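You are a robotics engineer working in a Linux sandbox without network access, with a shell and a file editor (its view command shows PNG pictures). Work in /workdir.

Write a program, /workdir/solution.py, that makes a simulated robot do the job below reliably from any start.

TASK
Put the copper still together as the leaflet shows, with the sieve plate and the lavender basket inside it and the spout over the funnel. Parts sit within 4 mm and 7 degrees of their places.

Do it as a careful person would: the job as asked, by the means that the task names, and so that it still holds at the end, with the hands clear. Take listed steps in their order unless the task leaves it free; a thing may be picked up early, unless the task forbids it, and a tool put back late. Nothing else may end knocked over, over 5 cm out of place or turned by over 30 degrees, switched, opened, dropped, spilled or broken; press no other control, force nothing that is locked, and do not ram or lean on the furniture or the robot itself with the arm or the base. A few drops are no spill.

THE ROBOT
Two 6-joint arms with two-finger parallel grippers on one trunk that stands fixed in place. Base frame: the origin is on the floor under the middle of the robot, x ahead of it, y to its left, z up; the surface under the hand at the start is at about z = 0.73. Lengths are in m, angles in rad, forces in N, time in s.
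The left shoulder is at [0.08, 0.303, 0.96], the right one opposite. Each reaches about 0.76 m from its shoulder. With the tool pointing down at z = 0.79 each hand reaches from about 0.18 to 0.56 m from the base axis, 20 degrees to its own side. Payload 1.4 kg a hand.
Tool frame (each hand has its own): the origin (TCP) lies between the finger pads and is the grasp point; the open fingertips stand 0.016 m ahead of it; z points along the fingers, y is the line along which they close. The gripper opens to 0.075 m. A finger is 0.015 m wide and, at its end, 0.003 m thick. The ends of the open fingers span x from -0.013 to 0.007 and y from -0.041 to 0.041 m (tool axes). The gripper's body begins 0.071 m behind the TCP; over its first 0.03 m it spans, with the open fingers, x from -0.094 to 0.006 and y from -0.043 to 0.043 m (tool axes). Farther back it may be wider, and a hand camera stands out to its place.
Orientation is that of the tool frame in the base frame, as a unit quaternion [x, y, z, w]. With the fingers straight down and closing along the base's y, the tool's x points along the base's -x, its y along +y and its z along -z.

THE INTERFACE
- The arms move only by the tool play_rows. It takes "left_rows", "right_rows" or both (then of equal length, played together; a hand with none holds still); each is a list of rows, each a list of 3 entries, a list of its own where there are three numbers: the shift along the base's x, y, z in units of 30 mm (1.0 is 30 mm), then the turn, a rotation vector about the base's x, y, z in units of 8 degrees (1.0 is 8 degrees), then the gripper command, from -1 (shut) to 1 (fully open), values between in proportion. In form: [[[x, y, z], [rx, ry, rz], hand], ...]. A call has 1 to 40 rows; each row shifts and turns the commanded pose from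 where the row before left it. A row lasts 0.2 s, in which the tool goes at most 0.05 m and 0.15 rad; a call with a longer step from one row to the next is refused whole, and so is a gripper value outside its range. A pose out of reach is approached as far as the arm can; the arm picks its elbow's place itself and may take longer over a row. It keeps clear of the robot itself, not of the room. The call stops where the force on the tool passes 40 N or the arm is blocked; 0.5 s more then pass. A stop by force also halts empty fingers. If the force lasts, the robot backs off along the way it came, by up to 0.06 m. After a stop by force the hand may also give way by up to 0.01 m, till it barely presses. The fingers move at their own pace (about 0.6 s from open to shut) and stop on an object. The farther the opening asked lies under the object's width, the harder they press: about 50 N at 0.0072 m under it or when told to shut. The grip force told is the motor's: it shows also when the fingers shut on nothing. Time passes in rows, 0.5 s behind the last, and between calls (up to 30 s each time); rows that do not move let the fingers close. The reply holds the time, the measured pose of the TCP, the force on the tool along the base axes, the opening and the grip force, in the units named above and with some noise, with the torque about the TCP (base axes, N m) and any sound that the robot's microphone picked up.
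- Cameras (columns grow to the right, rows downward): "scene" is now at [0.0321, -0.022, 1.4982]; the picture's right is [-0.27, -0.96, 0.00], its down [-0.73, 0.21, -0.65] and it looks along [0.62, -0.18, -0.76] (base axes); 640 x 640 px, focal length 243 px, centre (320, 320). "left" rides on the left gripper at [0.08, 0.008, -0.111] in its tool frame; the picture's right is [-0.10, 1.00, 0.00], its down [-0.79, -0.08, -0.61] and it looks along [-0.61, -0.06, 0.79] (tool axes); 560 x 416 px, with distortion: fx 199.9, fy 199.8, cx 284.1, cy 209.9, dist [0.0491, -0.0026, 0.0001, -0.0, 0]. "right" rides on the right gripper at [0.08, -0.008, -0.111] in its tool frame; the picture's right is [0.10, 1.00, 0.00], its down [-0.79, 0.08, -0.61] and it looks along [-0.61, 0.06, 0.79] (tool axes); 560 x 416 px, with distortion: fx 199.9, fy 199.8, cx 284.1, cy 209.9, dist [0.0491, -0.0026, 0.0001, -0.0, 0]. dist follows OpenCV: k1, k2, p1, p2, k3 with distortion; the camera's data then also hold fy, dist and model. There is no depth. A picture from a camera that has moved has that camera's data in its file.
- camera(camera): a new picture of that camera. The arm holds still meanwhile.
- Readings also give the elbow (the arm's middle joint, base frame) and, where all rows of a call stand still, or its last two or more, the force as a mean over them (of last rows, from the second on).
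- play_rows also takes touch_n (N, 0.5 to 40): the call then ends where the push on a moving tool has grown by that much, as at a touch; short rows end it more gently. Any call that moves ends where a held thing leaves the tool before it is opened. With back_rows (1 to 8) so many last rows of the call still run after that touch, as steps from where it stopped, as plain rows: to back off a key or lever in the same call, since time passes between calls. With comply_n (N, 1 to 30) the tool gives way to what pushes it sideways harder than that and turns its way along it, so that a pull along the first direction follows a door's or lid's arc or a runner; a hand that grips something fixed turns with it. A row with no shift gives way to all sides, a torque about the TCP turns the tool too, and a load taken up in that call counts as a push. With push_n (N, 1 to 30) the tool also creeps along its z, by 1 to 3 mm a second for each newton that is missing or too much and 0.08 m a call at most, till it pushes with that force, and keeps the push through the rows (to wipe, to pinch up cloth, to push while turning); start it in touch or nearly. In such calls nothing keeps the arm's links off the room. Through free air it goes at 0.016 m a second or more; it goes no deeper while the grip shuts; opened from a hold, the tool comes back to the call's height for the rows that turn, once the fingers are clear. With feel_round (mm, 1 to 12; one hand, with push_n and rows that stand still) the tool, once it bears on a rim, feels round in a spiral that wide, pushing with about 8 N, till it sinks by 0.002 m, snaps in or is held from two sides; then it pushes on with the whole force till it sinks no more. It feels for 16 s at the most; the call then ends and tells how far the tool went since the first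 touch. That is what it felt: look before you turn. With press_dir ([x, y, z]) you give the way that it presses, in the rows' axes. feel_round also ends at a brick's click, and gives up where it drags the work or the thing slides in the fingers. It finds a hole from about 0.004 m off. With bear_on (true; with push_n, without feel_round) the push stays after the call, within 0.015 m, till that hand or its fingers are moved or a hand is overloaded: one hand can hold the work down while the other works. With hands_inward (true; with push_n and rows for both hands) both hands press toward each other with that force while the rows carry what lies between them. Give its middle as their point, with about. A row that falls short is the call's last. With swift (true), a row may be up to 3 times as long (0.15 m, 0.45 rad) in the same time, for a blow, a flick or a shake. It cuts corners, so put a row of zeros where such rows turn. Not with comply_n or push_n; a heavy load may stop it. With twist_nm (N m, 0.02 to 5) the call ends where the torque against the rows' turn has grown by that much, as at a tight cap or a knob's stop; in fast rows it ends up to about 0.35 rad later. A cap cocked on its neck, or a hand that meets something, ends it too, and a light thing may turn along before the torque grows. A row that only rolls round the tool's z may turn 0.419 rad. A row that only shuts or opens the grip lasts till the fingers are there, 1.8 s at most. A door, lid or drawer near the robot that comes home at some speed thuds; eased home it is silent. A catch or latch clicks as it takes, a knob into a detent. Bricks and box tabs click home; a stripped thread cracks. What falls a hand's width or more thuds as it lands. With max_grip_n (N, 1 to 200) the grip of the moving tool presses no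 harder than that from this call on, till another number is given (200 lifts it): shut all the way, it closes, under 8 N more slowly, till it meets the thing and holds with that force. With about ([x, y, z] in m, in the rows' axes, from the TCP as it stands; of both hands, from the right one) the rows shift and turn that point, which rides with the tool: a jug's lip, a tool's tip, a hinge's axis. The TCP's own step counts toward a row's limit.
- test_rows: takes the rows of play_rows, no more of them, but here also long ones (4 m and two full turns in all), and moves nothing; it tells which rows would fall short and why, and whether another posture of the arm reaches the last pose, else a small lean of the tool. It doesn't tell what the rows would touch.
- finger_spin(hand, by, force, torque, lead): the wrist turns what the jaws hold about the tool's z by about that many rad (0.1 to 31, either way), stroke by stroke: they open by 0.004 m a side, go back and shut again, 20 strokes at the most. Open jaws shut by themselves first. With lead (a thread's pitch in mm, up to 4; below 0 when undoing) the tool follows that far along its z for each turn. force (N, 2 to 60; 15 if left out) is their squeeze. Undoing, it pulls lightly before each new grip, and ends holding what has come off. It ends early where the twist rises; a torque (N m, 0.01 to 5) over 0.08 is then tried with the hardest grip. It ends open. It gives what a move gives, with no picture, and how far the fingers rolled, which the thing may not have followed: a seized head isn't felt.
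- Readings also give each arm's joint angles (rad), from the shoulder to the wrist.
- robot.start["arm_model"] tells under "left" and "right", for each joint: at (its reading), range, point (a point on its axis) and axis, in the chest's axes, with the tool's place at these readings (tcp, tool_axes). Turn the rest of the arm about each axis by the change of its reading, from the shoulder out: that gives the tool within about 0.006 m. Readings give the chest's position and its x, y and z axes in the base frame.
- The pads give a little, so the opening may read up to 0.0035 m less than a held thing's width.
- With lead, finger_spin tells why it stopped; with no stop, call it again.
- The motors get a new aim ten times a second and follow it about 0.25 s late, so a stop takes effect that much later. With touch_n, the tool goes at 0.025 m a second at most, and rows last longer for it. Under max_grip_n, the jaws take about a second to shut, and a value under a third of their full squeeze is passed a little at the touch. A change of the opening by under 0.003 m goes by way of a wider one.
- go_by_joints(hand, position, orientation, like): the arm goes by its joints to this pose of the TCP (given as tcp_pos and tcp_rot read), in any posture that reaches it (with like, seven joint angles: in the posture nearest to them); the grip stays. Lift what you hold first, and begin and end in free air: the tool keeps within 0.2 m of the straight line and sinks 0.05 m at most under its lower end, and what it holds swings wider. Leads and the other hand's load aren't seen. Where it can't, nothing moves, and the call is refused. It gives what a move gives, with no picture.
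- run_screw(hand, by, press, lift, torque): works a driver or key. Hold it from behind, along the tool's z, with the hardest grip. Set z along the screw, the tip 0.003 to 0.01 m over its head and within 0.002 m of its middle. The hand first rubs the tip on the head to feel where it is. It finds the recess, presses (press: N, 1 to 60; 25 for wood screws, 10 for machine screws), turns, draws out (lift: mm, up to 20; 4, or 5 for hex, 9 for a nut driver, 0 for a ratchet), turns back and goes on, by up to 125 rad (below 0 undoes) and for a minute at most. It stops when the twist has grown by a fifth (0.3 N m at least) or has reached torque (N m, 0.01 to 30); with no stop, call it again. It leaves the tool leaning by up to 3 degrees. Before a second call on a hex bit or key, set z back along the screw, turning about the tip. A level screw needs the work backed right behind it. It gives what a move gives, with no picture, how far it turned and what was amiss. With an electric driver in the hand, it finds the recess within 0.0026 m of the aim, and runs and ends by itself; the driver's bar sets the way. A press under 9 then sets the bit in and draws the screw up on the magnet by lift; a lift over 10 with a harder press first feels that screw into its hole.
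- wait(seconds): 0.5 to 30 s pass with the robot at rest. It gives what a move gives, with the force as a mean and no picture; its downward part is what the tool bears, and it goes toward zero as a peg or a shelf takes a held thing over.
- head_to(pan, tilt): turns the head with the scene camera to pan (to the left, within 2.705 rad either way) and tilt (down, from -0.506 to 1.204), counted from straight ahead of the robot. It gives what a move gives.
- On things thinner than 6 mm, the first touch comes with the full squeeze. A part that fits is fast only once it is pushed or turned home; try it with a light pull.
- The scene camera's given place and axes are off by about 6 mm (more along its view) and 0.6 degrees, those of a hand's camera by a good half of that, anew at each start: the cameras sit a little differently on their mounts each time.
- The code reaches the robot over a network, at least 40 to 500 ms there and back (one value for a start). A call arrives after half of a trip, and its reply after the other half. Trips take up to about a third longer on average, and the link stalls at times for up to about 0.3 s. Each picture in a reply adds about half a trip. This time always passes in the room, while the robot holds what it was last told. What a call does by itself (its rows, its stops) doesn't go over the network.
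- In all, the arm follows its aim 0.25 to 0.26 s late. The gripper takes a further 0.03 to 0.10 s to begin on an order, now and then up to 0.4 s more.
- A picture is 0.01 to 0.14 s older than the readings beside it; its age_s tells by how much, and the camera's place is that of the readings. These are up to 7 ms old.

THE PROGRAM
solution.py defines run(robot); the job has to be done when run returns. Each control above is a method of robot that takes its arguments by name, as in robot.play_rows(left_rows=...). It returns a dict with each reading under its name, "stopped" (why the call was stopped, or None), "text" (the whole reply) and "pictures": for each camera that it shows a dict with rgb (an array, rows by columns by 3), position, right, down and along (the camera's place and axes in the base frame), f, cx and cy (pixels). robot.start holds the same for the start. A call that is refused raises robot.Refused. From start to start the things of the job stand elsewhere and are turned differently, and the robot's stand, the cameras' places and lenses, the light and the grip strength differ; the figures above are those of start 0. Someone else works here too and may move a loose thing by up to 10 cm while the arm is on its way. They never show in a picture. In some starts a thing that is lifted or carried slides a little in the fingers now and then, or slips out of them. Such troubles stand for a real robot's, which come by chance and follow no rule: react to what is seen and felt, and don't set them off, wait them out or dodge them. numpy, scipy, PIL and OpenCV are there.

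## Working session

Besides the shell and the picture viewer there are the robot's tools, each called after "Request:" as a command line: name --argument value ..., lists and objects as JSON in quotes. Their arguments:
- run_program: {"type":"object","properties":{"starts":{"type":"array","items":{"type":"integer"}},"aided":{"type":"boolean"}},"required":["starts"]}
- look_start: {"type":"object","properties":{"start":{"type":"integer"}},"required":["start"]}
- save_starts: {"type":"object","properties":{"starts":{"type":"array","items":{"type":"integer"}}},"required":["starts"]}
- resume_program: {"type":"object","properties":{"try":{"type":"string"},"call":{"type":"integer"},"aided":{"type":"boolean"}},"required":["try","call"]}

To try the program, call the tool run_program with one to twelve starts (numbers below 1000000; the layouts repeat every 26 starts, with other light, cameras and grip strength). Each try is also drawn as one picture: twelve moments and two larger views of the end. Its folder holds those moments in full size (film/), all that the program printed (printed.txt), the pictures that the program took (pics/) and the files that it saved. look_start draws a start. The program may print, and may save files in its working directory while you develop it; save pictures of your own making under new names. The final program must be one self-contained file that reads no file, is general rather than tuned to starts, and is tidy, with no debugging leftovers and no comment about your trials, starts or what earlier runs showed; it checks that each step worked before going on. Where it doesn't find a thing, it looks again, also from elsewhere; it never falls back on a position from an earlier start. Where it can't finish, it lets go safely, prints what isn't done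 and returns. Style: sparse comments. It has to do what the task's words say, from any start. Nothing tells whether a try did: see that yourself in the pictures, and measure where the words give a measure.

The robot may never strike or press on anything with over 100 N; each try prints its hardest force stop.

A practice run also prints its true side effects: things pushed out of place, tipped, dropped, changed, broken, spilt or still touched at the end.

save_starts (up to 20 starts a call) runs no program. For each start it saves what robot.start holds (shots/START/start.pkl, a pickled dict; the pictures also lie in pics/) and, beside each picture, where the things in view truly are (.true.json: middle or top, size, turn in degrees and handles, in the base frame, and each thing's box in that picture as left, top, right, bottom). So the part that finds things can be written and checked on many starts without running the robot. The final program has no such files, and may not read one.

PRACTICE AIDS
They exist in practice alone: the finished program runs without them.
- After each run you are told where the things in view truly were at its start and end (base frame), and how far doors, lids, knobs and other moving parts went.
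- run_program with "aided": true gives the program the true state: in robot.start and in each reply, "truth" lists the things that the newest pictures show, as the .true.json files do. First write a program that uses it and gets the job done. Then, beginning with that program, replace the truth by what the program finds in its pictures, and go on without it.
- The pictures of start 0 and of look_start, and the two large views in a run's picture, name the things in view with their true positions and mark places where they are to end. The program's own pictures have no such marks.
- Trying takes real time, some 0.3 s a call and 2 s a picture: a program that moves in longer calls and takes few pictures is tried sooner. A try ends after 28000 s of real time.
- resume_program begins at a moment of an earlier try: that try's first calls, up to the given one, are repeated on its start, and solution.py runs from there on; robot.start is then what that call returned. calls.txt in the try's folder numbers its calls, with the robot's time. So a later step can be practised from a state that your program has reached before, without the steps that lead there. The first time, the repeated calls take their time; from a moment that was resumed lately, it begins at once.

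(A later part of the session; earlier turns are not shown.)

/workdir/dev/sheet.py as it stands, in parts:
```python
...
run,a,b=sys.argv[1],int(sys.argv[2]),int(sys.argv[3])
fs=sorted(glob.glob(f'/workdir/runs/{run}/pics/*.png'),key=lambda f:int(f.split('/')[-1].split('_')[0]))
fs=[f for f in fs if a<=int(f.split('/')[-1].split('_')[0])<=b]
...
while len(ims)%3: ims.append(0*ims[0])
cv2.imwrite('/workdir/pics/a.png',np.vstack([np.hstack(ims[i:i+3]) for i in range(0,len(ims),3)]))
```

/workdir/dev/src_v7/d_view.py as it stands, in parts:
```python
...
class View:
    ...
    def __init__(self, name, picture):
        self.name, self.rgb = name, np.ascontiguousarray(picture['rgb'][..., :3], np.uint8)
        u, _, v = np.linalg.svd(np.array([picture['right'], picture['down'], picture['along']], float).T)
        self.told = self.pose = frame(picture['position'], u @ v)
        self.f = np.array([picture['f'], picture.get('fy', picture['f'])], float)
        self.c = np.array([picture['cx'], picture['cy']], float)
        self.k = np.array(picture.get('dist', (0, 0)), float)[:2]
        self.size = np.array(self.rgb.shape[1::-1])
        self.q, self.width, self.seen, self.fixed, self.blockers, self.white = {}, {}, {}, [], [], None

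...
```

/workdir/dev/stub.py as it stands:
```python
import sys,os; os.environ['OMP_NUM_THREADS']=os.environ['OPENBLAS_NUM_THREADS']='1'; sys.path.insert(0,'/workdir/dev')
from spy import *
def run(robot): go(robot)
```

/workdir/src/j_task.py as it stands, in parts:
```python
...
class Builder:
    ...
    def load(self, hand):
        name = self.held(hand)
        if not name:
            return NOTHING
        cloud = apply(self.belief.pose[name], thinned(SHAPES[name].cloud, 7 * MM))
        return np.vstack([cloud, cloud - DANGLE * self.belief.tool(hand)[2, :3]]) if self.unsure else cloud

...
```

View /workdir/runs/028_start59/film.png

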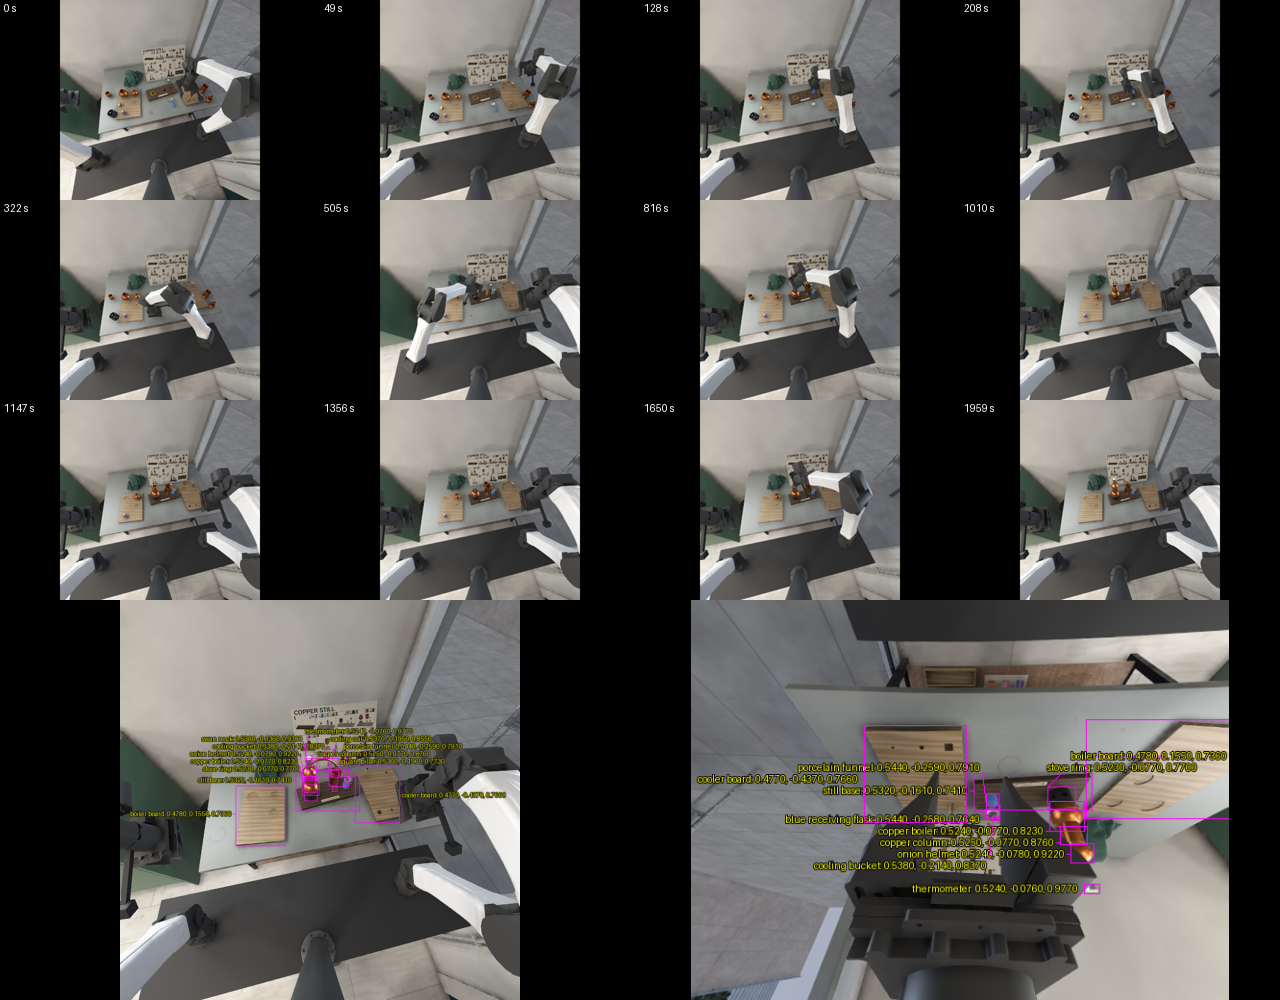

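```bash
cd /workdir; cat > dev/crop.py <<'E'
import glob,cv2,numpy as np,json,sys
run,a,b=sys.argv[1],int(sys.argv[2]),int(sys.argv[3]); P=np.array(eval(sys.argv[4])); rad=float(sys.argv[5]); N=int(sys.argv[6]) if len(sys.argv)>6 else 24
num=lambda f:int(f.split('/')[-1].split('_')[0])
out=[]
for f in sorted(glob.glob(f'/workdir/runs/{run}/pics/*.png'),key=num):
    if not a<=num(f)<=b: continue
    j=json.load(open(f[:-4]+'.json'))
    R=np.array([j['right'],j['down'],j['along']]); p=R@(P-np.array(j['position']))
    if p[2]<0.03 or p[2]>0.33: continue
    u=p[:2]/p[2]*j['f']+(j['cx'],j['cy'])
    im=cv2.imread(f); r=int(rad/p[2]*j['f'])
    if u[0]<30 or u[1]<30 or u[0]>im.shape[1]-30 or u[1]>270: continue
    c=cv2.getRectSubPix(im,(2*r,2*r),tuple(map(float,u))); c=cv2.resize(c[::-1,::-1],(250,250),interpolation=cv2.INTER_CUBIC)
    cv2.putText(c,f.split('/')[-1][:-4],(5,20),0,0.6,(0,255,255),2); out.append(c)
print(len(out))
if len(out)>N: out=[out[int(k)] for k in np.linspace(0,len(out)-1,N)]
while len(out)%6: out.append(0*out[0])
cv2.imwrite('/workdir/pics/a.png',np.vstack([np.hstack(out[i:i+6]) for i in range(0,len(out),6)]))
E
ls runs/028_start59/pics | tail -1; python dev/crop.py 028_start59 440 1100 "(.524,-.077,.86)" 0.08 30
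```

```text
906_right.png
106
```

View /workdir/pics/a.png

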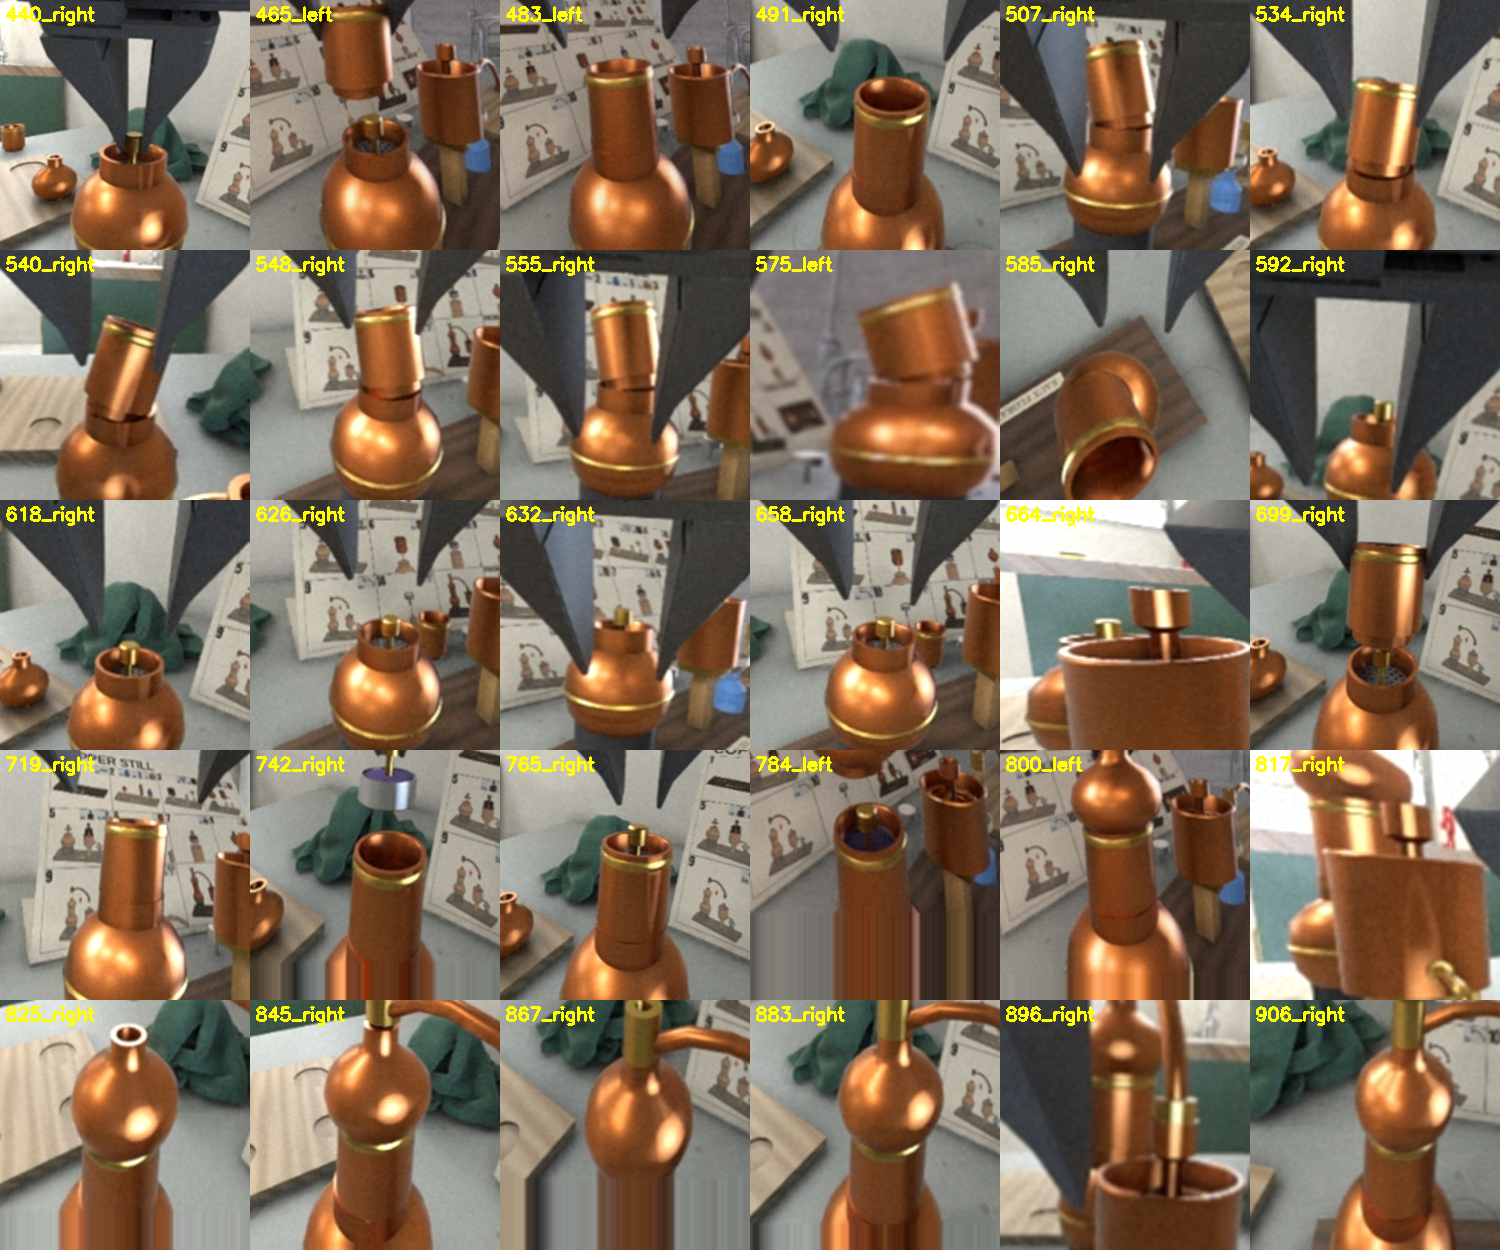

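```bash
cd /workdir/src; cat h_world.py
```

```text
# ---------------------------------------------------------------- the world as believed

DEBUG = False  #dev
BOARDS = ('boiler board', 'cooler board')
SURE = 0.42  # share of a thing's edges that a picture must confirm
FLOORS = {'boiler board': (0.012, 0.008), 'cooler board': (0.016, 0.004), 'base': (0.016,)}
SLOTS = {'pillar': (-0.07, -0.105, 0.004), 'swan': (0, 0.112, 0.007)}  # their holders on the cooler board
RECESSES = [(-0.052, 0.092, 0.03), (0.052, 0.092, 0.02), (0.052, -0.005, 0.02)]
HIDDEN_BY = {'burner': 'stove', 'sieve': 'column', 'basket': 'helmet'}
WOBBLY = ('funnel', 'thermometer')
REVERSIBLE = ('stove', 'pillar')
TOWER = ('stove', 'boiler', 'column', 'helmet')


@functools.cache
def attitudes(name, upright):
    """The rotations in which a part is looked for: standing, or else leaning and lying."""
    if upright:
        return spins(24) if name == 'swan' else spins(6, np.pi / 2) if name == 'pillar' else spins(1)
    if name == 'swan':
        return [R @ side for side in SWAN_SIDES for R in spins(36)]
    return [R @ turns(1, tilt * DEG) for tilt in [20, 40] + rest_tilts(name)[:-1 if name in REVERSIBLE else None]
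            for R in spins(max(int(20 * np.sin(tilt * DEG)), 1))]


def faintness(name, T):
    """The share of its edges that a thing loses in the shadow of what it lies on or in."""
    sunk = name in ('sieve', 'basket') and T[2, 3] > TABLE + 0.09
    return 0.1 * sunk + 0.05 * (name == 'swan' and tilt_of(T) > 1)


def straightened(shape, T):
    return frame(apply(T, shape.centre), turns(2, yaw_of(T))) @ frame(-shape.centre)


def spun(name, target, like):
    """The target pose, turned as the part's symmetry allows to come nearest to another pose."""
    ways, spin = PARTS[name].ways, yaw_of(inv(target) @ like)
    return target @ flat(0, 0, 0, spin - (wrap(spin, 2 * np.pi / ways) if ways else 0))


def bearers(name):
    return [PARTS[name].parent] + ['coil'] * (name == 'swan')


def drawn(name):
    """A part's place on the base by the drawing."""
    return drawn(PARTS[name].parent) + PARTS[name].seat if name in PARTS else np.zeros(3)


class World:
    def __init__(self):
        self.belief, self.cloth, self.seated, self.misses = Belief(), np.zeros((0, 3)), set(), []
        self.log = {}  #dev

    def arm(self, hand):
        return Arm(hand, self.belief.stand(hand))

    def layout(self, view):
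        """Name, shape and pose of all that a view may show. A name that ends in a colon only hides things."""
        belief = self.belief
        return [(name, SHAPES[name], belief.world(name)) for name in belief.pose] + self.robot_layout(view)

    def robot_layout(self, view):
        layout = [('platform:', PLATFORM, np.eye(4))]
        for hand in HANDS:
            T, own = self.belief.tool(hand), view.name == hand
            layout += [(f'{hand}:{side}' if own else ':', shape, T @ frame(Y * side * view.width[hand] / 2))
                       for side, shape in FINGERS.items()] + [(':', PALM, T)]
            if not own:
                arm = Tube(limbs(hand, self.belief.joints(hand)) / MM, LIMB_RADIUS / MM, ANY)
                layout += [(':', CAMERAS[hand], T), (':', Shape(arm, step=0.06), np.eye(4))]
        return layout

    def observe(self, view):
        """Fits the belief to a picture. Where that leaves most of it unexplained, the arm may not be as believed."""
        belief, before = self.belief, copy.deepcopy(vars(self.belief))
        view.seen = belief.observe(view, self.layout)
        if view.name in HANDS and self.clarity(view.seen) < 0.48:
            first = dict(vars(belief)), dict(vars(view))
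            vars(belief).update(before)
            belief.loosen(view.name, ARM_UPSET)
            view.seen = belief.observe(view, self.layout)
            print('relock %.2f -> %.2f' % (self.clarity(first[1]['seen']), self.clarity(view.seen))) if DEBUG else 0  #dev
            if not max(self.clarity(first[1]['seen']) + 0.1, 0.52) < self.clarity(view.seen) < 1:
                vars(belief).update(first[0])
                vars(view).update(first[1])
        view.fixed = [entry for entry in view.blockers if ':' in entry[0] or entry[0] in belief.holder]

    def clarity(self, seen):
        """The share of the resting things' edges that was found; 1 if there are too few to judge by."""
        resting_ = [value for name, value in seen.items() if ':' not in name and name not in self.belief.holder]
        support, edges = np.reshape(resting_, (-1, 2)).T
        return support @ edges / edges.sum() if edges.sum() - edges.max(initial=0) > 50 else 1

    def find_lean(self, name, view):
        """A top-heavy part may have tipped to any side in its seat."""
        belief, shape = self.belief, SHAPES[name]
        view.pose, view.blockers = belief.camera(view), [entry for entry in self.layout(view) if entry[0] != name]
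        T = belief.pose[name]
        A = lever(T[:3, 3] - apply(T, shape.centre))
        starts = [T] + [nudged(T, np.r_[0, 0, 0, 7 * DEG * R[0]]) for R in spins(8)]
        fits = [fit(shape, U, A @ resting(1, 1, 0.5, 2) @ A.T, [view]) for U in starts]
        belief.pose[name] = max(fits, key=lambda f: f[1] - 0.2 * norm(difference(f[0], T)))[0]

    def review(self, views):
        """Goes through the pictures again, now that more is known of what they show. The fingers come first."""
        belief, now = self.belief, dict(self.belief.q)
        belief.forget_certainty()
        for name, T in belief.pose.items():
            belief.reset(name, self.doubt(name, T))
        for view in [view for view in views if view.name in HANDS][::2]:
            belief.observe(view, self.robot_layout)
        for view in views:
            for hand in HANDS:
                belief.advance(hand, view.q[hand])
            self.observe(view)
        for hand in HANDS:
            belief.advance(hand, now[hand])

    @staticmethod
    def doubt(name, T):
        if name not in PARTS:
            return resting(15, 3)
        return resting(3, 10, 2) if tilt_of(T) < 1e-3 else loose(3, 8)

    def explain(self, clues, without=()):
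        things = [(n, SHAPES[n], T) for n, T in self.belief.pose.items() if n not in (*without, *self.belief.holder)]
        for clue in clues:
            clue.explain(things + clue.view.fixed)

    def places(self, step, heights):
        return grid(self.belief.pose['table'][:2, 3] - (0.07, 0), (0.28, 0.53), step, TABLE + np.array(heights))

    def find_fixtures(self, clues, names=('table', 'base', 'leaflet')):
        """Finds those of these large things that are not known yet, and tells whether all are known now."""
        belief = self.belief
        for name in [name for name in names if name not in belief.pose]:
            self.explain(clues)
            if name == 'table':
                spots, rotations = grid((0.55, -0.15), (0.2, 0.3), 0.05, [0]).reshape(-1, 3)[:, :2], spins(1)
            elif 'table' not in belief.pose:
                break
            elif name == 'leaflet':
                spots = grid(belief.pose['table'][:2, 3] + (0.2, -0.1), (0.1, 0.3), 0.05, [0]).reshape(-1, 3)[:, :2]
                rotations = turns(2, np.arange(-120, -59, 6) * DEG)
            else:
                spots, rotations = seeds(SHAPES[name], clues, self.places(0.005, [0.014]), 5), spins(60)
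            found = candidates(SHAPES[name], clues, spots, rotations, lambda spot: [0], resting(10, 4), 5)
            if found and found[0][0] > (SURE if name != 'table' else 0.2):
                belief.put(name, flat(*found[0][2][:2, 3], TABLE, yaw_of(found[0][2])), resting(15, 3))
        return all(name in belief.pose for name in names)

    def refit_leaflet(self, clues):
        """From one side alone, a printed line may have been taken for the leaflet's edge."""
        pose, views = self.belief.pose, [clue.view for clue in clues]
        if 'leaflet' in pose:
            self.explain(clues, ['leaflet'])
            starts = pose['leaflet'] @ frame(np.outer(np.arange(-3, 4) * 0.01, Y))
            T = max((fit(SHAPES['leaflet'], T, resting(10, 3), views) for T in starts), key=lambda f: f[1])[0]
            pose['leaflet'] = flat(*T[:2, 3], TABLE, yaw_of(T))

    def follow_base(self):
        """The base was found in a new place: what is seated on it has gone along."""
        belief = self.belief
        if 'base' in belief.last_seen:
            move = belief.pose['base'] @ inv(belief.last_seen.pop('base'))
            for name in self.seated & self.resting_parts().keys():
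                belief.put(name, move @ belief.pose[name], loose(3, 1))

    def find_boards(self, clues):
        self.explain(clues, BOARDS)
        places = self.places(0.005, [0.014])[:, :, 0]
        wood = ground_map(clues, places, LIKENESS[PINE] - LIKENESS[GREY])
        left = places[..., 1] > self.belief.pose['table'][1, 3]
        for name, side in zip(BOARDS, (left, ~left)):
            spot, R = best_patch(wood * side, places, (0.1, 0.145))
            rotations = [R @ turns(2, (half + a) * DEG) for half in (0, 180) for a in (-3, 0, 3)]
            found = candidates(SHAPES[name], clues, [spot], rotations, lambda spot: [0], resting(10, 4), 4, 8)
            if found and found[0][0] > SURE:
                ways = [flat(*found[0][2][:2, 3], TABLE, yaw_of(found[0][2]) + half) for half in (0, np.pi)]
                self.belief.put(name, max(ways, key=lambda T: self.holders_filled(T, clues)), resting(15, 3))

    @staticmethod
    def holders_filled(board, clues):
        """The evidence for parts in the holders of a board at this pose, which tells its ends apart."""
        evidence = 0
        for name, slot in SLOTS.items():
            T = board @ frame(slot)
            views = [c.view for c in best_views(clues, T[:3, 3] + 0.04 * Z, 5)]
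            evidence += fit(SHAPES[name], T, resting(4, 3, 2), views)[1]
        return evidence

    def homes(self, name):
        """The holder and the seat in which a part may be."""
        pose = self.belief.pose
        slot = [apply(pose['cooler board'], np.array(SLOTS[name]))] if name in SLOTS and 'cooler board' in pose else []
        return slot + ([self.goal(name)[:3, 3]] if self.ready_for(name) else [])

    def floors(self, name, spot):
        """The heights above the table at which a part may stand near a spot."""
        heights, inside = [home[2] - TABLE for home in self.homes(name) if norm(home[:2] - spot) < 0.03], False
        for board in FLOORS.keys() & self.belief.pose.keys():
            beyond = (abs(apply(inv(self.belief.pose[board]), np.r_[spot, 0])) - SHAPES[board].cloud.max(0))[:2].max()
            heights += FLOORS[board] * int(beyond < 0.025)
            inside |= beyond < -0.025
        return sorted(set(heights + [0] * (not inside)))

    def collides(self, name, T):
        if self.ready_for(name) and norm(self.goal(name)[:3, 3] - T[:3, 3]) < 0.02:
            return False
        points, pose = apply(T, SHAPES[name].cloud[::7]), self.belief.pose
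        if any(SHAPES[n].pieces[0].distance(apply(inv(pose[n]) @ T, SHAPES[name].centre)) < 2 * MM
               for n in FLOORS if n in pose):
            return True
        return any(norm(apply(U, SHAPES[n].centre) - points.mean(0)) < 0.1
                   and (SHAPES[n].distance(apply(inv(U), points)) < -2 * MM).mean() > 0.05
                   for n, U in self.resting_parts().items() if n != name)

    def polish(self, name, T, clues):
        """Fits a part once more, finds the bucket's spout, and sets it straight if it seems to stand."""
        shape = SHAPES[name]
        clues = best_views(clues, apply(T, shape.centre), 6)
        if name == 'bucket':
            options = [T @ frame(R=R) for R in spins(60)]
            T = max(options, key=lambda U: sum(c.scan(shape, U, np.zeros((1, 3)))[0] for c in clues))
        views = [c.view for c in clues]
        T, support, _ = fit(shape, T, loose(3, 10), views)
        if name == 'swan' and tilt_of(T) > 20 * DEG:
            T, support = self.refit_swan(T, views)
        if tilt_of(T) < 20 * DEG:
            U, standing, _ = fit(shape, straightened(shape, T), resting(3, 10, 3), views)
            if standing > support - 0.04 or tilt_of(T) < 4 * DEG:
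                return straightened(shape, U), standing
        return T, support

    def refit_swan(self, T, views):
        """A fallen swan neck also nearly fits when slid along its bow or sunk into its shadow."""
        shape, bow = SHAPES['swan'], frame((-0.019, 0, 0.002))
        for angles in (np.arange(-18, 19, 6), (-3, 0, 3)):
            slid = T @ bow @ frame(R=turns(1, np.array(angles) * DEG)) @ inv(bow)
            lying = [toppled('swan', U) for U in slid]
            lying = [shifted(U, (TABLE + floor - apply(U, shape.cloud)[:, 2].min()) * Z)
                     for U in lying for floor in self.floors('swan', apply(U, shape.centre)[:2])]
            fits = [fit(shape, U, loose(3, 6), views) for U in [*slid, *lying]]
            T, support, _ = max(fits, key=lambda f: f[1] * np.sqrt(f[2]))
        return T, support

    def find_parts(self, names, clues, least=0.0):
        """Accepts the clearest finds first, so that their pixels no longer mislead the search for the rest."""
        belief, tried, pool = self.belief, {(name, upright): [] for name in names for upright in (True, False)}, []
        for upright, count, bar in ((True, 2, 0.56), (True, 2, 0.56), (True, 3, 0.53), (False, 2, 0.5), (True, 6, 0.47),
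                                    (False, 3, 0.44), (False, 3, 0.38)):
            missing = [name for name in names if name not in belief.pose and bar > least]
            if missing:
                self.explain(clues)
            for name in missing:
                shape, before = TUB if name == 'bucket' else SHAPES[name], tried[name, upright]
                spots = [] if before else [home[:2] for home in self.homes(name)]
                if not (spots and upright and name in SLOTS):
                    heights = shape.centre[2] + np.array([0, 0.014] if upright else [-0.01, 0.004])
                    spots += seeds(shape, clues, self.places(0.005, heights), count, before)
                before += spots
                found = candidates(shape, clues, spots, attitudes(name, upright), functools.partial(self.floors, name),
                                   loose(3, 6 if upright else 12), count + 1)
                pool += [(support, self.distrust(name, T), name, T) for support, _, T in found if support > 0.3]
            for support, distrust, name, T in sorted(pool, key=lambda entry: entry[1] - entry[0]):
                wanted = name in missing and name not in belief.pose
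                if wanted and support - distrust > bar - 0.08 and not self.collides(name, T):
                    T, better = self.polish(name, T, clues)
                    if max(support, better) - distrust > bar:
                        belief.put(name, T, self.doubt(name, T))
                        self.log[name] = (support, better, bar)  #dev

    def distrust(self, name, T):
        """Grows each time that a closer look did not show the part at this place."""
        misses = sum(n == name and norm(apply(T - U, SHAPES[n].centre)) < 0.015 for n, U in self.misses)
        return 0.05 * misses - faintness(name, T)

    def find_cloth(self, clues):
        """Models green cloth as a mound over its footprint."""
        self.explain(clues)
        places = self.places(0.003, [0.01])[:, :, 0]
        green = ground_map(clues, places, LIKENESS[GREEN] ** 2, False) > 0.5
        green = cv2.morphologyEx(green.astype(np.uint8), cv2.MORPH_OPEN, np.ones((5, 5)))
        depth = cv2.distanceTransform(green, cv2.DIST_L2, 3)
        self.cloth = (places + Z * np.minimum(0.003 * 1.6 * depth, 0.11)[..., None])[depth > 0]

    def terrain(self, without=(), floor=TABLE):
        """The obstacles. What was lost from sight may still be about where it was."""
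        belief = self.belief
        points = [apply(T, SHAPES[name].cloud) for name, T in (dict(self.misses) | belief.pose).items()
                  if name not in (*without, 'table', *belief.holder)]
        y = belief.pose['table'][1, 3] if 'table' in belief.pose else -0.03
        trunk = np.array(rectangle(-0.03, 0, 0.11, 0.09)), 2
        wall = np.array(rectangle(0.35, y - 0.62, 0.55, 0.05)), 2
        cabinet = np.array(rectangle(0.45, y + 0.7, 0.45, 0.05)), 0.95
        return Terrain(np.vstack(points + [self.cloth]), [trunk, wall, cabinet], floor)

    def free_spots(self, name, terrain, count=14):
        """Level spots with room for a part, well spread, away from the base and the table's edge."""
        belief, reach = self.belief, SHAPES[name].radius
        spots = grid(belief.pose['table'][:2, 3], (0.31, 0.49), 0.01, [0]).reshape(-1, 3)
        ring = np.vstack([spins(16)[:, 0] * r for r in np.linspace(0, 0.8 * reach + 0.006, 6)])
        heights = terrain.layers[0, terrain.cells(spots[:, None] + ring)]
        spots[:, 2] = heights[:, 0]
        good = (np.ptp(heights, axis=1) < MM) & (spots[:, 2] < TABLE + 0.02)
        good &= SHAPES['base'].distance(apply(inv(belief.pose['base']), spots)) > reach + 0.02
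        for x, y, r in RECESSES * ('boiler board' in belief.pose):
            for side in (1, -1):
                good &= norm(spots - apply(belief.pose['boiler board'], side * np.array([x, y, 0])), axis=1) > r + reach
        spots = spots[good & (np.min([norm(spots - root(hand), axis=1) for hand in HANDS], 0) < 0.58)]
        room = terrain.room(spots * (1, 1, 0) + (TABLE + 0.051) * Z)
        merit = room - 0.05 * norm(spots[:, :2] - (0.38, -0.05), axis=1)
        chosen = []
        while len(chosen) < count and len(spots):
            chosen.append(spots[merit.argmax()])
            far = norm(spots - chosen[-1], axis=1) > 0.06
            spots, merit = spots[far], merit[far]
        return chosen

    def swivels(self, terrain):
        """Poses of the swan neck with its inlet on the holder's post and its outlet in the hole or on level ground."""
        slot, inlet = self.belief.pose['cooler board'] @ frame(SLOTS['swan']), frame((-0.06, 0, 0.065))
        poses, cloud = [slot], SHAPES['swan'].cloud
        for R in spins(12)[1:]:
            pivot = slot @ inlet @ frame(R=R)
            ground = terrain.layers[0, terrain.cells(apply(pivot, 0.12 * X + 0.016 * spins(8)[:, 0]))]
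            T = pivot @ frame(R=turns(1, (slot[2, 3] - ground.max()) / 0.12)) @ inv(inlet)
            clear = terrain.room(apply(T, cloud[(cloud[:, 0] > -0.04) & (cloud[:, 2] > 9 * MM)])).min() > 6 * MM
            on_table = (abs(apply(T, 0.06 * X) - self.belief.pose['table'][:3, 3])[:2] < (0.32, 0.5)).all()
            poses += [T] * int(np.ptp(ground) < MM and ground.max() < TABLE + 0.02 and clear and on_table)
        return poses

    def stopovers(self, name, T, terrain, shunned=None):
        """Batches of ways to put a part down for a while, as its poses at release and at rest, the plainest first."""
        def away(point):
            return shunned is None or norm((point - shunned)[:2]) > 0.14

        def way(release, rest, R, spot):
            pose = standing(name, R @ release, spot)
            return pose, pose if rest is release else standing(name, R @ rest, spot)

        if name == 'swan' and 'cooler board' in self.belief.pose:
            yield [(pose, pose) for pose in self.swivels(terrain) if away(pose[:3, 3])]
        spots = [spot for spot in self.free_spots(name, terrain) if away(spot)]
        for group in relay_attitudes(name, T):
            for some in [spots[:5], spots[5:]] if sum(yaws for _, _, yaws in group) > 8 else [spots]:
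                yield [way(release, rest, R, spot)
                       for release, rest, yaws in group for spot in some for R in spins(yaws)]

    def plan(self, name, wanted, shunned=None, whim=0, without=()):
        """The next carry of a part: with room to spare if that goes well enough, else tight or by a makeshift grip."""
        T, terrain, plans = self.belief.pose[name], self.terrain([name, *without]), []
        goal, arms = self.goal(name) if wanted else None, [self.arm(hand) for hand in HANDS]
        for makeshift, spare in itertools.product((False, True)[:2 - len(without)], (ROOMY, TIGHT)):
            stopovers = self.stopovers(name, T, terrain, shunned)
            plan = plan_transfer(grasps_of(name, makeshift), T, goal, arms, terrain, stopovers, spare, whim)
            plans += [plan._replace(cost=plan.cost + 4 * (spare == TIGHT))] if plan else []
            if any(plan.cost < (30 if spare == ROOMY and not makeshift else 45) for plan in plans):
                break
            T = T @ flat(0, 0, 0, 0 if PARTS[name].ways else np.pi / AROUND)
        return min(plans, key=lambda plan: plan.cost, default=None)

    def crowder(self, name):
        """The nearest loose part without which this one could be taken."""
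        parts = self.resting_parts()
        distances = {n: norm((T - parts[name])[:2, 3]) for n, T in parts.items() if n != name and n not in self.seated}
        return next((n for n in sorted(distances, key=distances.get)[:3] if self.plan(name, True, without=[n])), None)

    def resting_parts(self):
        return {name: T for name, T in self.belief.pose.items() if name in PARTS and name not in self.belief.holder}

    def ready_for(self, name):
        return 'base' in self.belief.pose and all(self.in_place(n) for n in bearers(name) if n != 'base')

    def seat(self, name):
        """Where a part belongs on the parts under it."""
        pose, part = self.belief.pose, PARTS[name]
        yaw, parent = yaw_of(pose['base']), pose[part.parent]
        if name == 'swan':
            inlet, outlet = apply(parent, 0.056 * Z), apply(pose['coil'], 0.078 * Z)
            return flat(*(inlet + outlet)[:2] / 2, parent[2, 3] + part.seat[2], np.arctan2(*(outlet - inlet)[1::-1]))
        if name == 'bucket':
            yaw += wrap(yaw_of(parent) - yaw, np.pi / 2) / 2
        return flat(*apply(parent, part.seat), yaw)

    def astray(self, name, T):
        return (T[:3, 3] - apply(self.belief.pose['base'], drawn(name))) * (1, 1, 0)

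    def goal(self, name):
        """A part's seat, whose play is used to get back towards the drawing."""
        seat = self.seat(name)
        astray = self.astray(name, seat) * (name in (*TOWER, 'sieve', 'basket', 'funnel'))
        return shifted(seat, -unit(astray) * min(0.7 * norm(astray), 0.9 * MM))

    def misfit(self, name):
        """The twist from a part's seat to where it is, about its middle."""
        T, centre = self.belief.world(name), frame(SHAPES[name].centre)
        return difference(T @ centre, spun(name, self.seat(name), T) @ centre)

    def fault(self, name):
        """How far a part is from its seat and from the drawing, as a share of what is allowed."""
        off, astray = self.misfit(name), self.astray(name, self.belief.world(name))
        return max(norm(off[:3]) / (3.5 * MM), norm(off[3:]) / DEG / (4.5 if name in WOBBLY else 6),
                   norm(astray) / MM / (3.2 if name in TOWER else 4.5))

    def in_place(self, name):
        return name in self.seated and name in self.resting_parts() and self.ready_for(name) and self.fault(name) < 1.6

    def inside(self, name):
        """Whether a part seems to be down in its seat, rather than beside it or on its rim."""
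        off = self.misfit(name)
        return norm(off[:2]) < 5 * MM and abs(off[2]) < 2.8 * MM and norm(off[3:]) < (12 if name in WOBBLY else 5) * DEG

    def settle(self, name, limit=1.0):
        """A part that is seen to stand about straight stands exactly so, in its seat or on a known floor."""
        T = self.belief.pose[name]
        self.seated.discard(name)
        if self.ready_for(name) and self.inside(name):
            noise = resting(0.7, 99, 0.4, 5) if name in WOBBLY else resting(2, 99, 0.4, 0.7)
            self.belief.expect(name, spun(name, self.seat(name), T), noise, PARTS[name].parent)
            if self.fault(name) < limit:
                self.seated.add(name)
        elif tilt_of(T) < 2.5 * DEG:
            holders = [home[2] for home in self.homes(name) if norm(home - T[:3, 3]) < 0.008]
            z = min(holders or TABLE + np.array(self.floors(name, T[:2, 3])), key=lambda z: abs(z - T[2, 3]))
            if holders or abs(z - T[2, 3]) < 2.5 * MM:
                self.belief.expect(name, flat(*T[:2, 3], z, yaw_of(T)), resting(99, 99, 0.3, 0.3))

    def covered(self, name):
        """Whether a seated part bears or hides a later one, which then vouches for it."""
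        later = [n for n in PARTS if name in bearers(n) or HIDDEN_BY.get(name) == n]
        return name in self.seated and any(map(self.in_place, later))

    def blocker(self, name):
        """The highest of the later parts that stand over this part or over its seat."""
        parts, order = self.resting_parts(), list(PARTS)
        own = [apply(T, SHAPES[name].cloud[::5]) for T in (self.belief.world(name), self.goal(name))]
        zone = Terrain(np.vstack(own) * (1, 1, -1), floor=-9)
        clouds = {n: apply(T, SHAPES[n].cloud[::5]) for n, T in parts.items() if order.index(n) > order.index(name)}
        over = [n for n, cloud in clouds.items() if (cloud[:, 2] > -zone.layers[1, zone.cells(cloud)]).any()]
        return max(over, key=lambda n: clouds[n][:, 2].max(), default=None)
```

```bash
cd /workdir/src; cat g_find.py
```

```text
# ---------------------------------------------------------------- finding things

SUPPORTS = ('table', 'base', 'boiler board', 'cooler board')
TELLTALES = ({WALNUT}, {COPPER}, {PURPLE, BLUE, BRASS}, {BLACK, PINE, WHITE})


def grid(centre, half, step, levels):
    xs, ys = (c + np.arange(-round(h / step), round(h / step) + 1) * step for c, h in zip(centre, half))
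    return np.stack(np.meshgrid(xs, ys, levels, indexing='ij'), -1)


class Clues:
    """What a view offers to a search: edges by direction, colours, and the pixels that nothing explains yet."""

    def __init__(self, view):
        self.view, self.bins = view, view.tint_bins(cv2.blur(view.rgb, (2, 2)) if view.name in HANDS else view.rgb)
        gx, gy = gradients(view)
        xx, xy, yy = dot(gx, gx), dot(gx, gy), dot(gy, gy)
        across = [np.sqrt(np.maximum(c * c * xx + 2 * c * s * xy + s * s * yy, 0)).astype(np.float32)
                  for c, s in turns(2, np.arange(8) * np.pi / 8)[:, :2, 0]]
        strength = (np.maximum(across[d] - 1.5 * across[d - 4], 0) for d in range(8))
        self.edges = np.array([cv2.dilate((255 * e / (e + 10)).astype(np.uint8), np.ones((3, 3))) for e in strength])
        self.busy = np.clip(np.sqrt(xx + yy) / 15 - 0.3, 0, 1)
        self.green = cv2.blur(LIKENESS[GREEN][self.bins], (5, 5)) > 0.7
        self.free = None

    def explain(self, layout):
        view = self.view
        view.blockers, free = layout, 1 - cv2.dilate(self.green.astype(np.uint8), np.ones((5, 5)))
        for name, shape, T in layout:
            if name in SUPPORTS:
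                for p in Outline(view, shape, T, name, 2).pixels:
                    cv2.circle(free, p.round().astype(int), 2, 0, -1)
            if view.may_show(shape, T):
                for hull in shape.hulls[name in SUPPORTS:]:
                    corners = cv2.convexHull(view.project(apply(T, hull))[0].round().astype(np.int32))
                    cv2.fillConvexPoly(free, corners, 0)
                    cv2.polylines(free, [corners], True, 0, 2)
        self.free = free

    def interest(self, shape, points):
        """How much unexplained detail in the shape's colours lies where these points show, and whether they show."""
        colours = next(list(c & shape.colours) for c in TELLTALES if c & shape.colours)
        detail = 1 if WALNUT in colours else self.busy + 0.15 * (1 - LIKENESS[[GREY, PINE]].max(0)[self.bins])
        image = (LIKENESS[colours].max(0) ** 3)[self.bins] * self.free * detail
        blur = min(shape.radius / 4, 0.01) * self.view.f[0] / (self.view.pose[2, 3] - TABLE + 0.05)
        image, room = (cv2.GaussianBlur(a.astype(np.float32), (0, 0), blur) for a in (image, self.free))
        pixels, inside = self.view.project(points)
        x, y = np.moveaxis(pixels.astype(int) * inside[..., None], -1, 0)
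        return np.sqrt(image[y, x] / (room[y, x] + 0.05)), inside * room[y, x]

    def scan(self, shape, T, shifts):
        """The evidence for the shape at each small shift from a pose."""
        outline = Outline(self.view, shape, T, spacing=3, alone=True)
        centre, (width, height) = apply(T, shape.centre), self.view.size
        moves = np.rint(self.view.project(centre + shifts)[0] - self.view.project(centre)[0]).astype(int) @ (1, width)
        on, near, far = ((np.rint(outline.pixels + s * outline.normal).astype(int) @ (1, width) + moves[:, None])
                         .clip(0, width * height - 1) for s in (0, -2, 2))
        direction = np.rint(np.arctan2(*outline.normal.T[::-1]) * 8 / np.pi).astype(int) % 8
        fits = self.edges.reshape(8, -1)[direction, on] / np.float32(255)
        for at, colour in ((near, outline.rows[:, 12]), (far, outline.rows[:, 13])):
            fits *= 0.15 + 0.85 * LIKENESS[colour.astype(int), self.bins.ravel()[at]]
        return ((fits - 0.2) * self.free.ravel()[on]) @ outline.weight


def fit(shape, T, prior, views):
    """Refines a pose on the edges of several views. Returns it with its support and the number of edges behind that."""
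    total, firm = np.zeros(6), np.linalg.inv(prior)
    for reach, blurs in ((6, (3, 2, 1.5)), (3, (1.5, 1, 0.8)), (2, (0.8, 0.7))):
        outlines = [o.search(reach) for o in (Outline(view, shape, T) for view in views) if len(o)]
        slopes, step = [o.jacobian @ lever(apply(T, shape.centre)) for o in outlines], np.zeros(6)
        for blur in blurs:
            H, b = firm.copy(), -firm @ (total + step)
            for outline, J in zip(outlines, slopes):
                sure, miss = outline.match(J @ step, blur)
                H, b = H + 0.5 * (J.T * sure) @ J / blur ** 2, b + 0.5 * (J.T * sure) @ miss / blur ** 2
            step += np.linalg.solve(H, b)
        T, total = nudged(T @ frame(shape.centre), step) @ frame(-shape.centre), total + step
    weight = sum(o.weight.sum() for o in outlines)
    return T, sum(o.match(J @ step, 0.8)[0].sum() for o, J in zip(outlines, slopes)) / (weight + 10), weight


def seeds(shape, clues, places, count, tried=()):
    """The most promising of these places (x, y, level, 3) for the middle of a shape."""
    values, shares = zip(*(c.interest(shape, places) for c in clues))
    score = (np.sum(np.multiply(values, shares), 0) / (np.sum(shares, 0) + 0.7)).max(2)
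    score = cv2.GaussianBlur(score, (0, 0), 70 * shape.radius, borderType=cv2.BORDER_CONSTANT)
    found = []
    while len(found) < count and score.max() > 0:
        best = places[np.unravel_index(score.argmax(), score.shape)][0, :2]
        score[norm(places[:, :, 0, :2] - best, axis=-1) < 0.015 + min(shape.radius / 3, 0.02)] = 0
        if all(norm(best - spot) > 0.008 for spot in tried):
            found.append(best)
    return found


def ground_map(clues, places, worth, unexplained=True):
    """The mean worth of the colours that the views show at these places."""
    total, weight = 0, 0.05
    for clue in clues:
        pixels, inside = clue.view.project(places)
        x, y = np.moveaxis(pixels.astype(int) * inside[..., None], -1, 0)
        counted = clue.free[y, x] | (clue.green[y, x] & (not unexplained))
        share = inside * counted * 0.3 / norm(places - clue.view.pose[:3, 3], axis=-1)
        total, weight = total + share * worth[clue.bins[y, x]], weight + share
    return total / weight


def best_patch(values, places, half):
    """Middle and rotation of the rectangle that covers the most value on a grid."""
    step, options = norm(places[1, 0] - places[0, 0]), []
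    cells = grid((0, 0), [norm(half)] * 2, step, [0])[:, :, 0]
    for R in spins(45, np.pi):
        kernel = (abs(cells @ R)[..., :2] < half).all(-1)
        score = cv2.filter2D(values, -1, kernel / kernel.sum(), borderType=cv2.BORDER_CONSTANT)
        options.append((score.max(), places.reshape(-1, 3)[score.argmax(), :2], R))
    return max(options, key=lambda o: o[0])[1:]


def best_views(clues, point, count):
    def merit(clue):
        pixel, inside = clue.view.project(point)
        x, y = np.clip(pixel.astype(int), 8, clue.view.size - 8)
        return inside * (0.02 + clue.free[y - 8:y + 8, x - 8:x + 8].mean()) / norm(point - clue.view.pose[:3, 3])
    return [c for c in sorted(clues, key=merit, reverse=True)[:count] if merit(c) > 0]


def candidates(shape, clues, spots, rotations, floors, prior, keep, looks=5):
    """Fitted poses near these spots, as (support, edges, pose), best first."""
    reach, step = (0.012 + shape.radius / 5, 0.002) if shape.radius < 0.1 else (0.024, 0.004)
    rough, corners = [], np.vstack(shape.hulls)
    for spot in spots:
        shifts = grid((0, 0), (reach, reach), step, floors(spot)).reshape(-1, 3)
        views = best_views(clues, np.r_[spot, TABLE + shape.centre[2]], 3 if shape.radius < 0.1 else 4)
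        for R in rotations if views else ():
            T = frame(np.r_[spot - (R @ shape.centre)[:2], TABLE - (corners @ R[2]).min()], R)
            score = sum(c.scan(shape, T, shifts) for c in views)
            rough.append((score.max(), shifted(T, shifts[score.argmax()])))
    rough.sort(key=lambda r: -r[0])
    tried, fitted = [], []
    for score, T in rough:
        if len(tried) < keep and not any(norm(difference(T, U) * (1, 1, 1, 0.02, 0.02, 0.02)) < 0.007 for U in tried):
            tried.append(T)
            views = [c.view for c in best_views(clues, apply(T, shape.centre), looks)]
            T, support, weight = fit(shape, T, prior, views)
            fitted.append((support, weight, T))
    return sorted(fitted, key=lambda f: -f[0])
```

```bash
cd /workdir; cp solution.py dev/final_v1.py; cp -r src dev/src_v1; cp dev/stub.py solution.py; cat dev/dg.py
```

```text
import sys,re,glob
for d in sorted(glob.glob('/workdir/runs/%s'%sys.argv[1]),key=lambda d:int(d.split('start')[1])):
    L=open(d+'/notes.txt').read().split('\n');out=[];mis=[]
    for l in L:
        m=re.search(r'fault ([\d.]+)',l);g=re.search(r'gap (-?[\d.]+)',l);s=re.search(r'slide\? ([\d.]+) -> ([\d.]+)',l)
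        if m and float(m[1])<3: mis.append(l.split()[1][:3]+m[1].lstrip('0'))
        if 'DROP' in l or 'LOST' in l or 'SETBACK' in l or 'found' in l or 'relay' in l or 'FINAL' in l or (g and not -3<float(g[1])<3.3) or (s and float(s[2])>float(s[1])+.02):
            if g: l=l[:l.index(' of ')].replace('pressed ','')+'/'+l.split(' of ')[1].split()[0]
            out.append(re.sub(r' +',' ',re.sub(r'np.float64\(([\d.]{4})\d*\)',r'\1',re.sub(r' F-?\d.*','',l.replace('base     SETBACK','!')))).strip()[:210 if 'FINAL' in l else 100])
    n=int(sys.argv[2]) if sys.argv[2:] else 25
    print('==',d.split('/')[-1],' '.join(mis));print('  '+' ; '.join(out[:n]+[o for o in out[n:] if 'FINAL' in o]))
```

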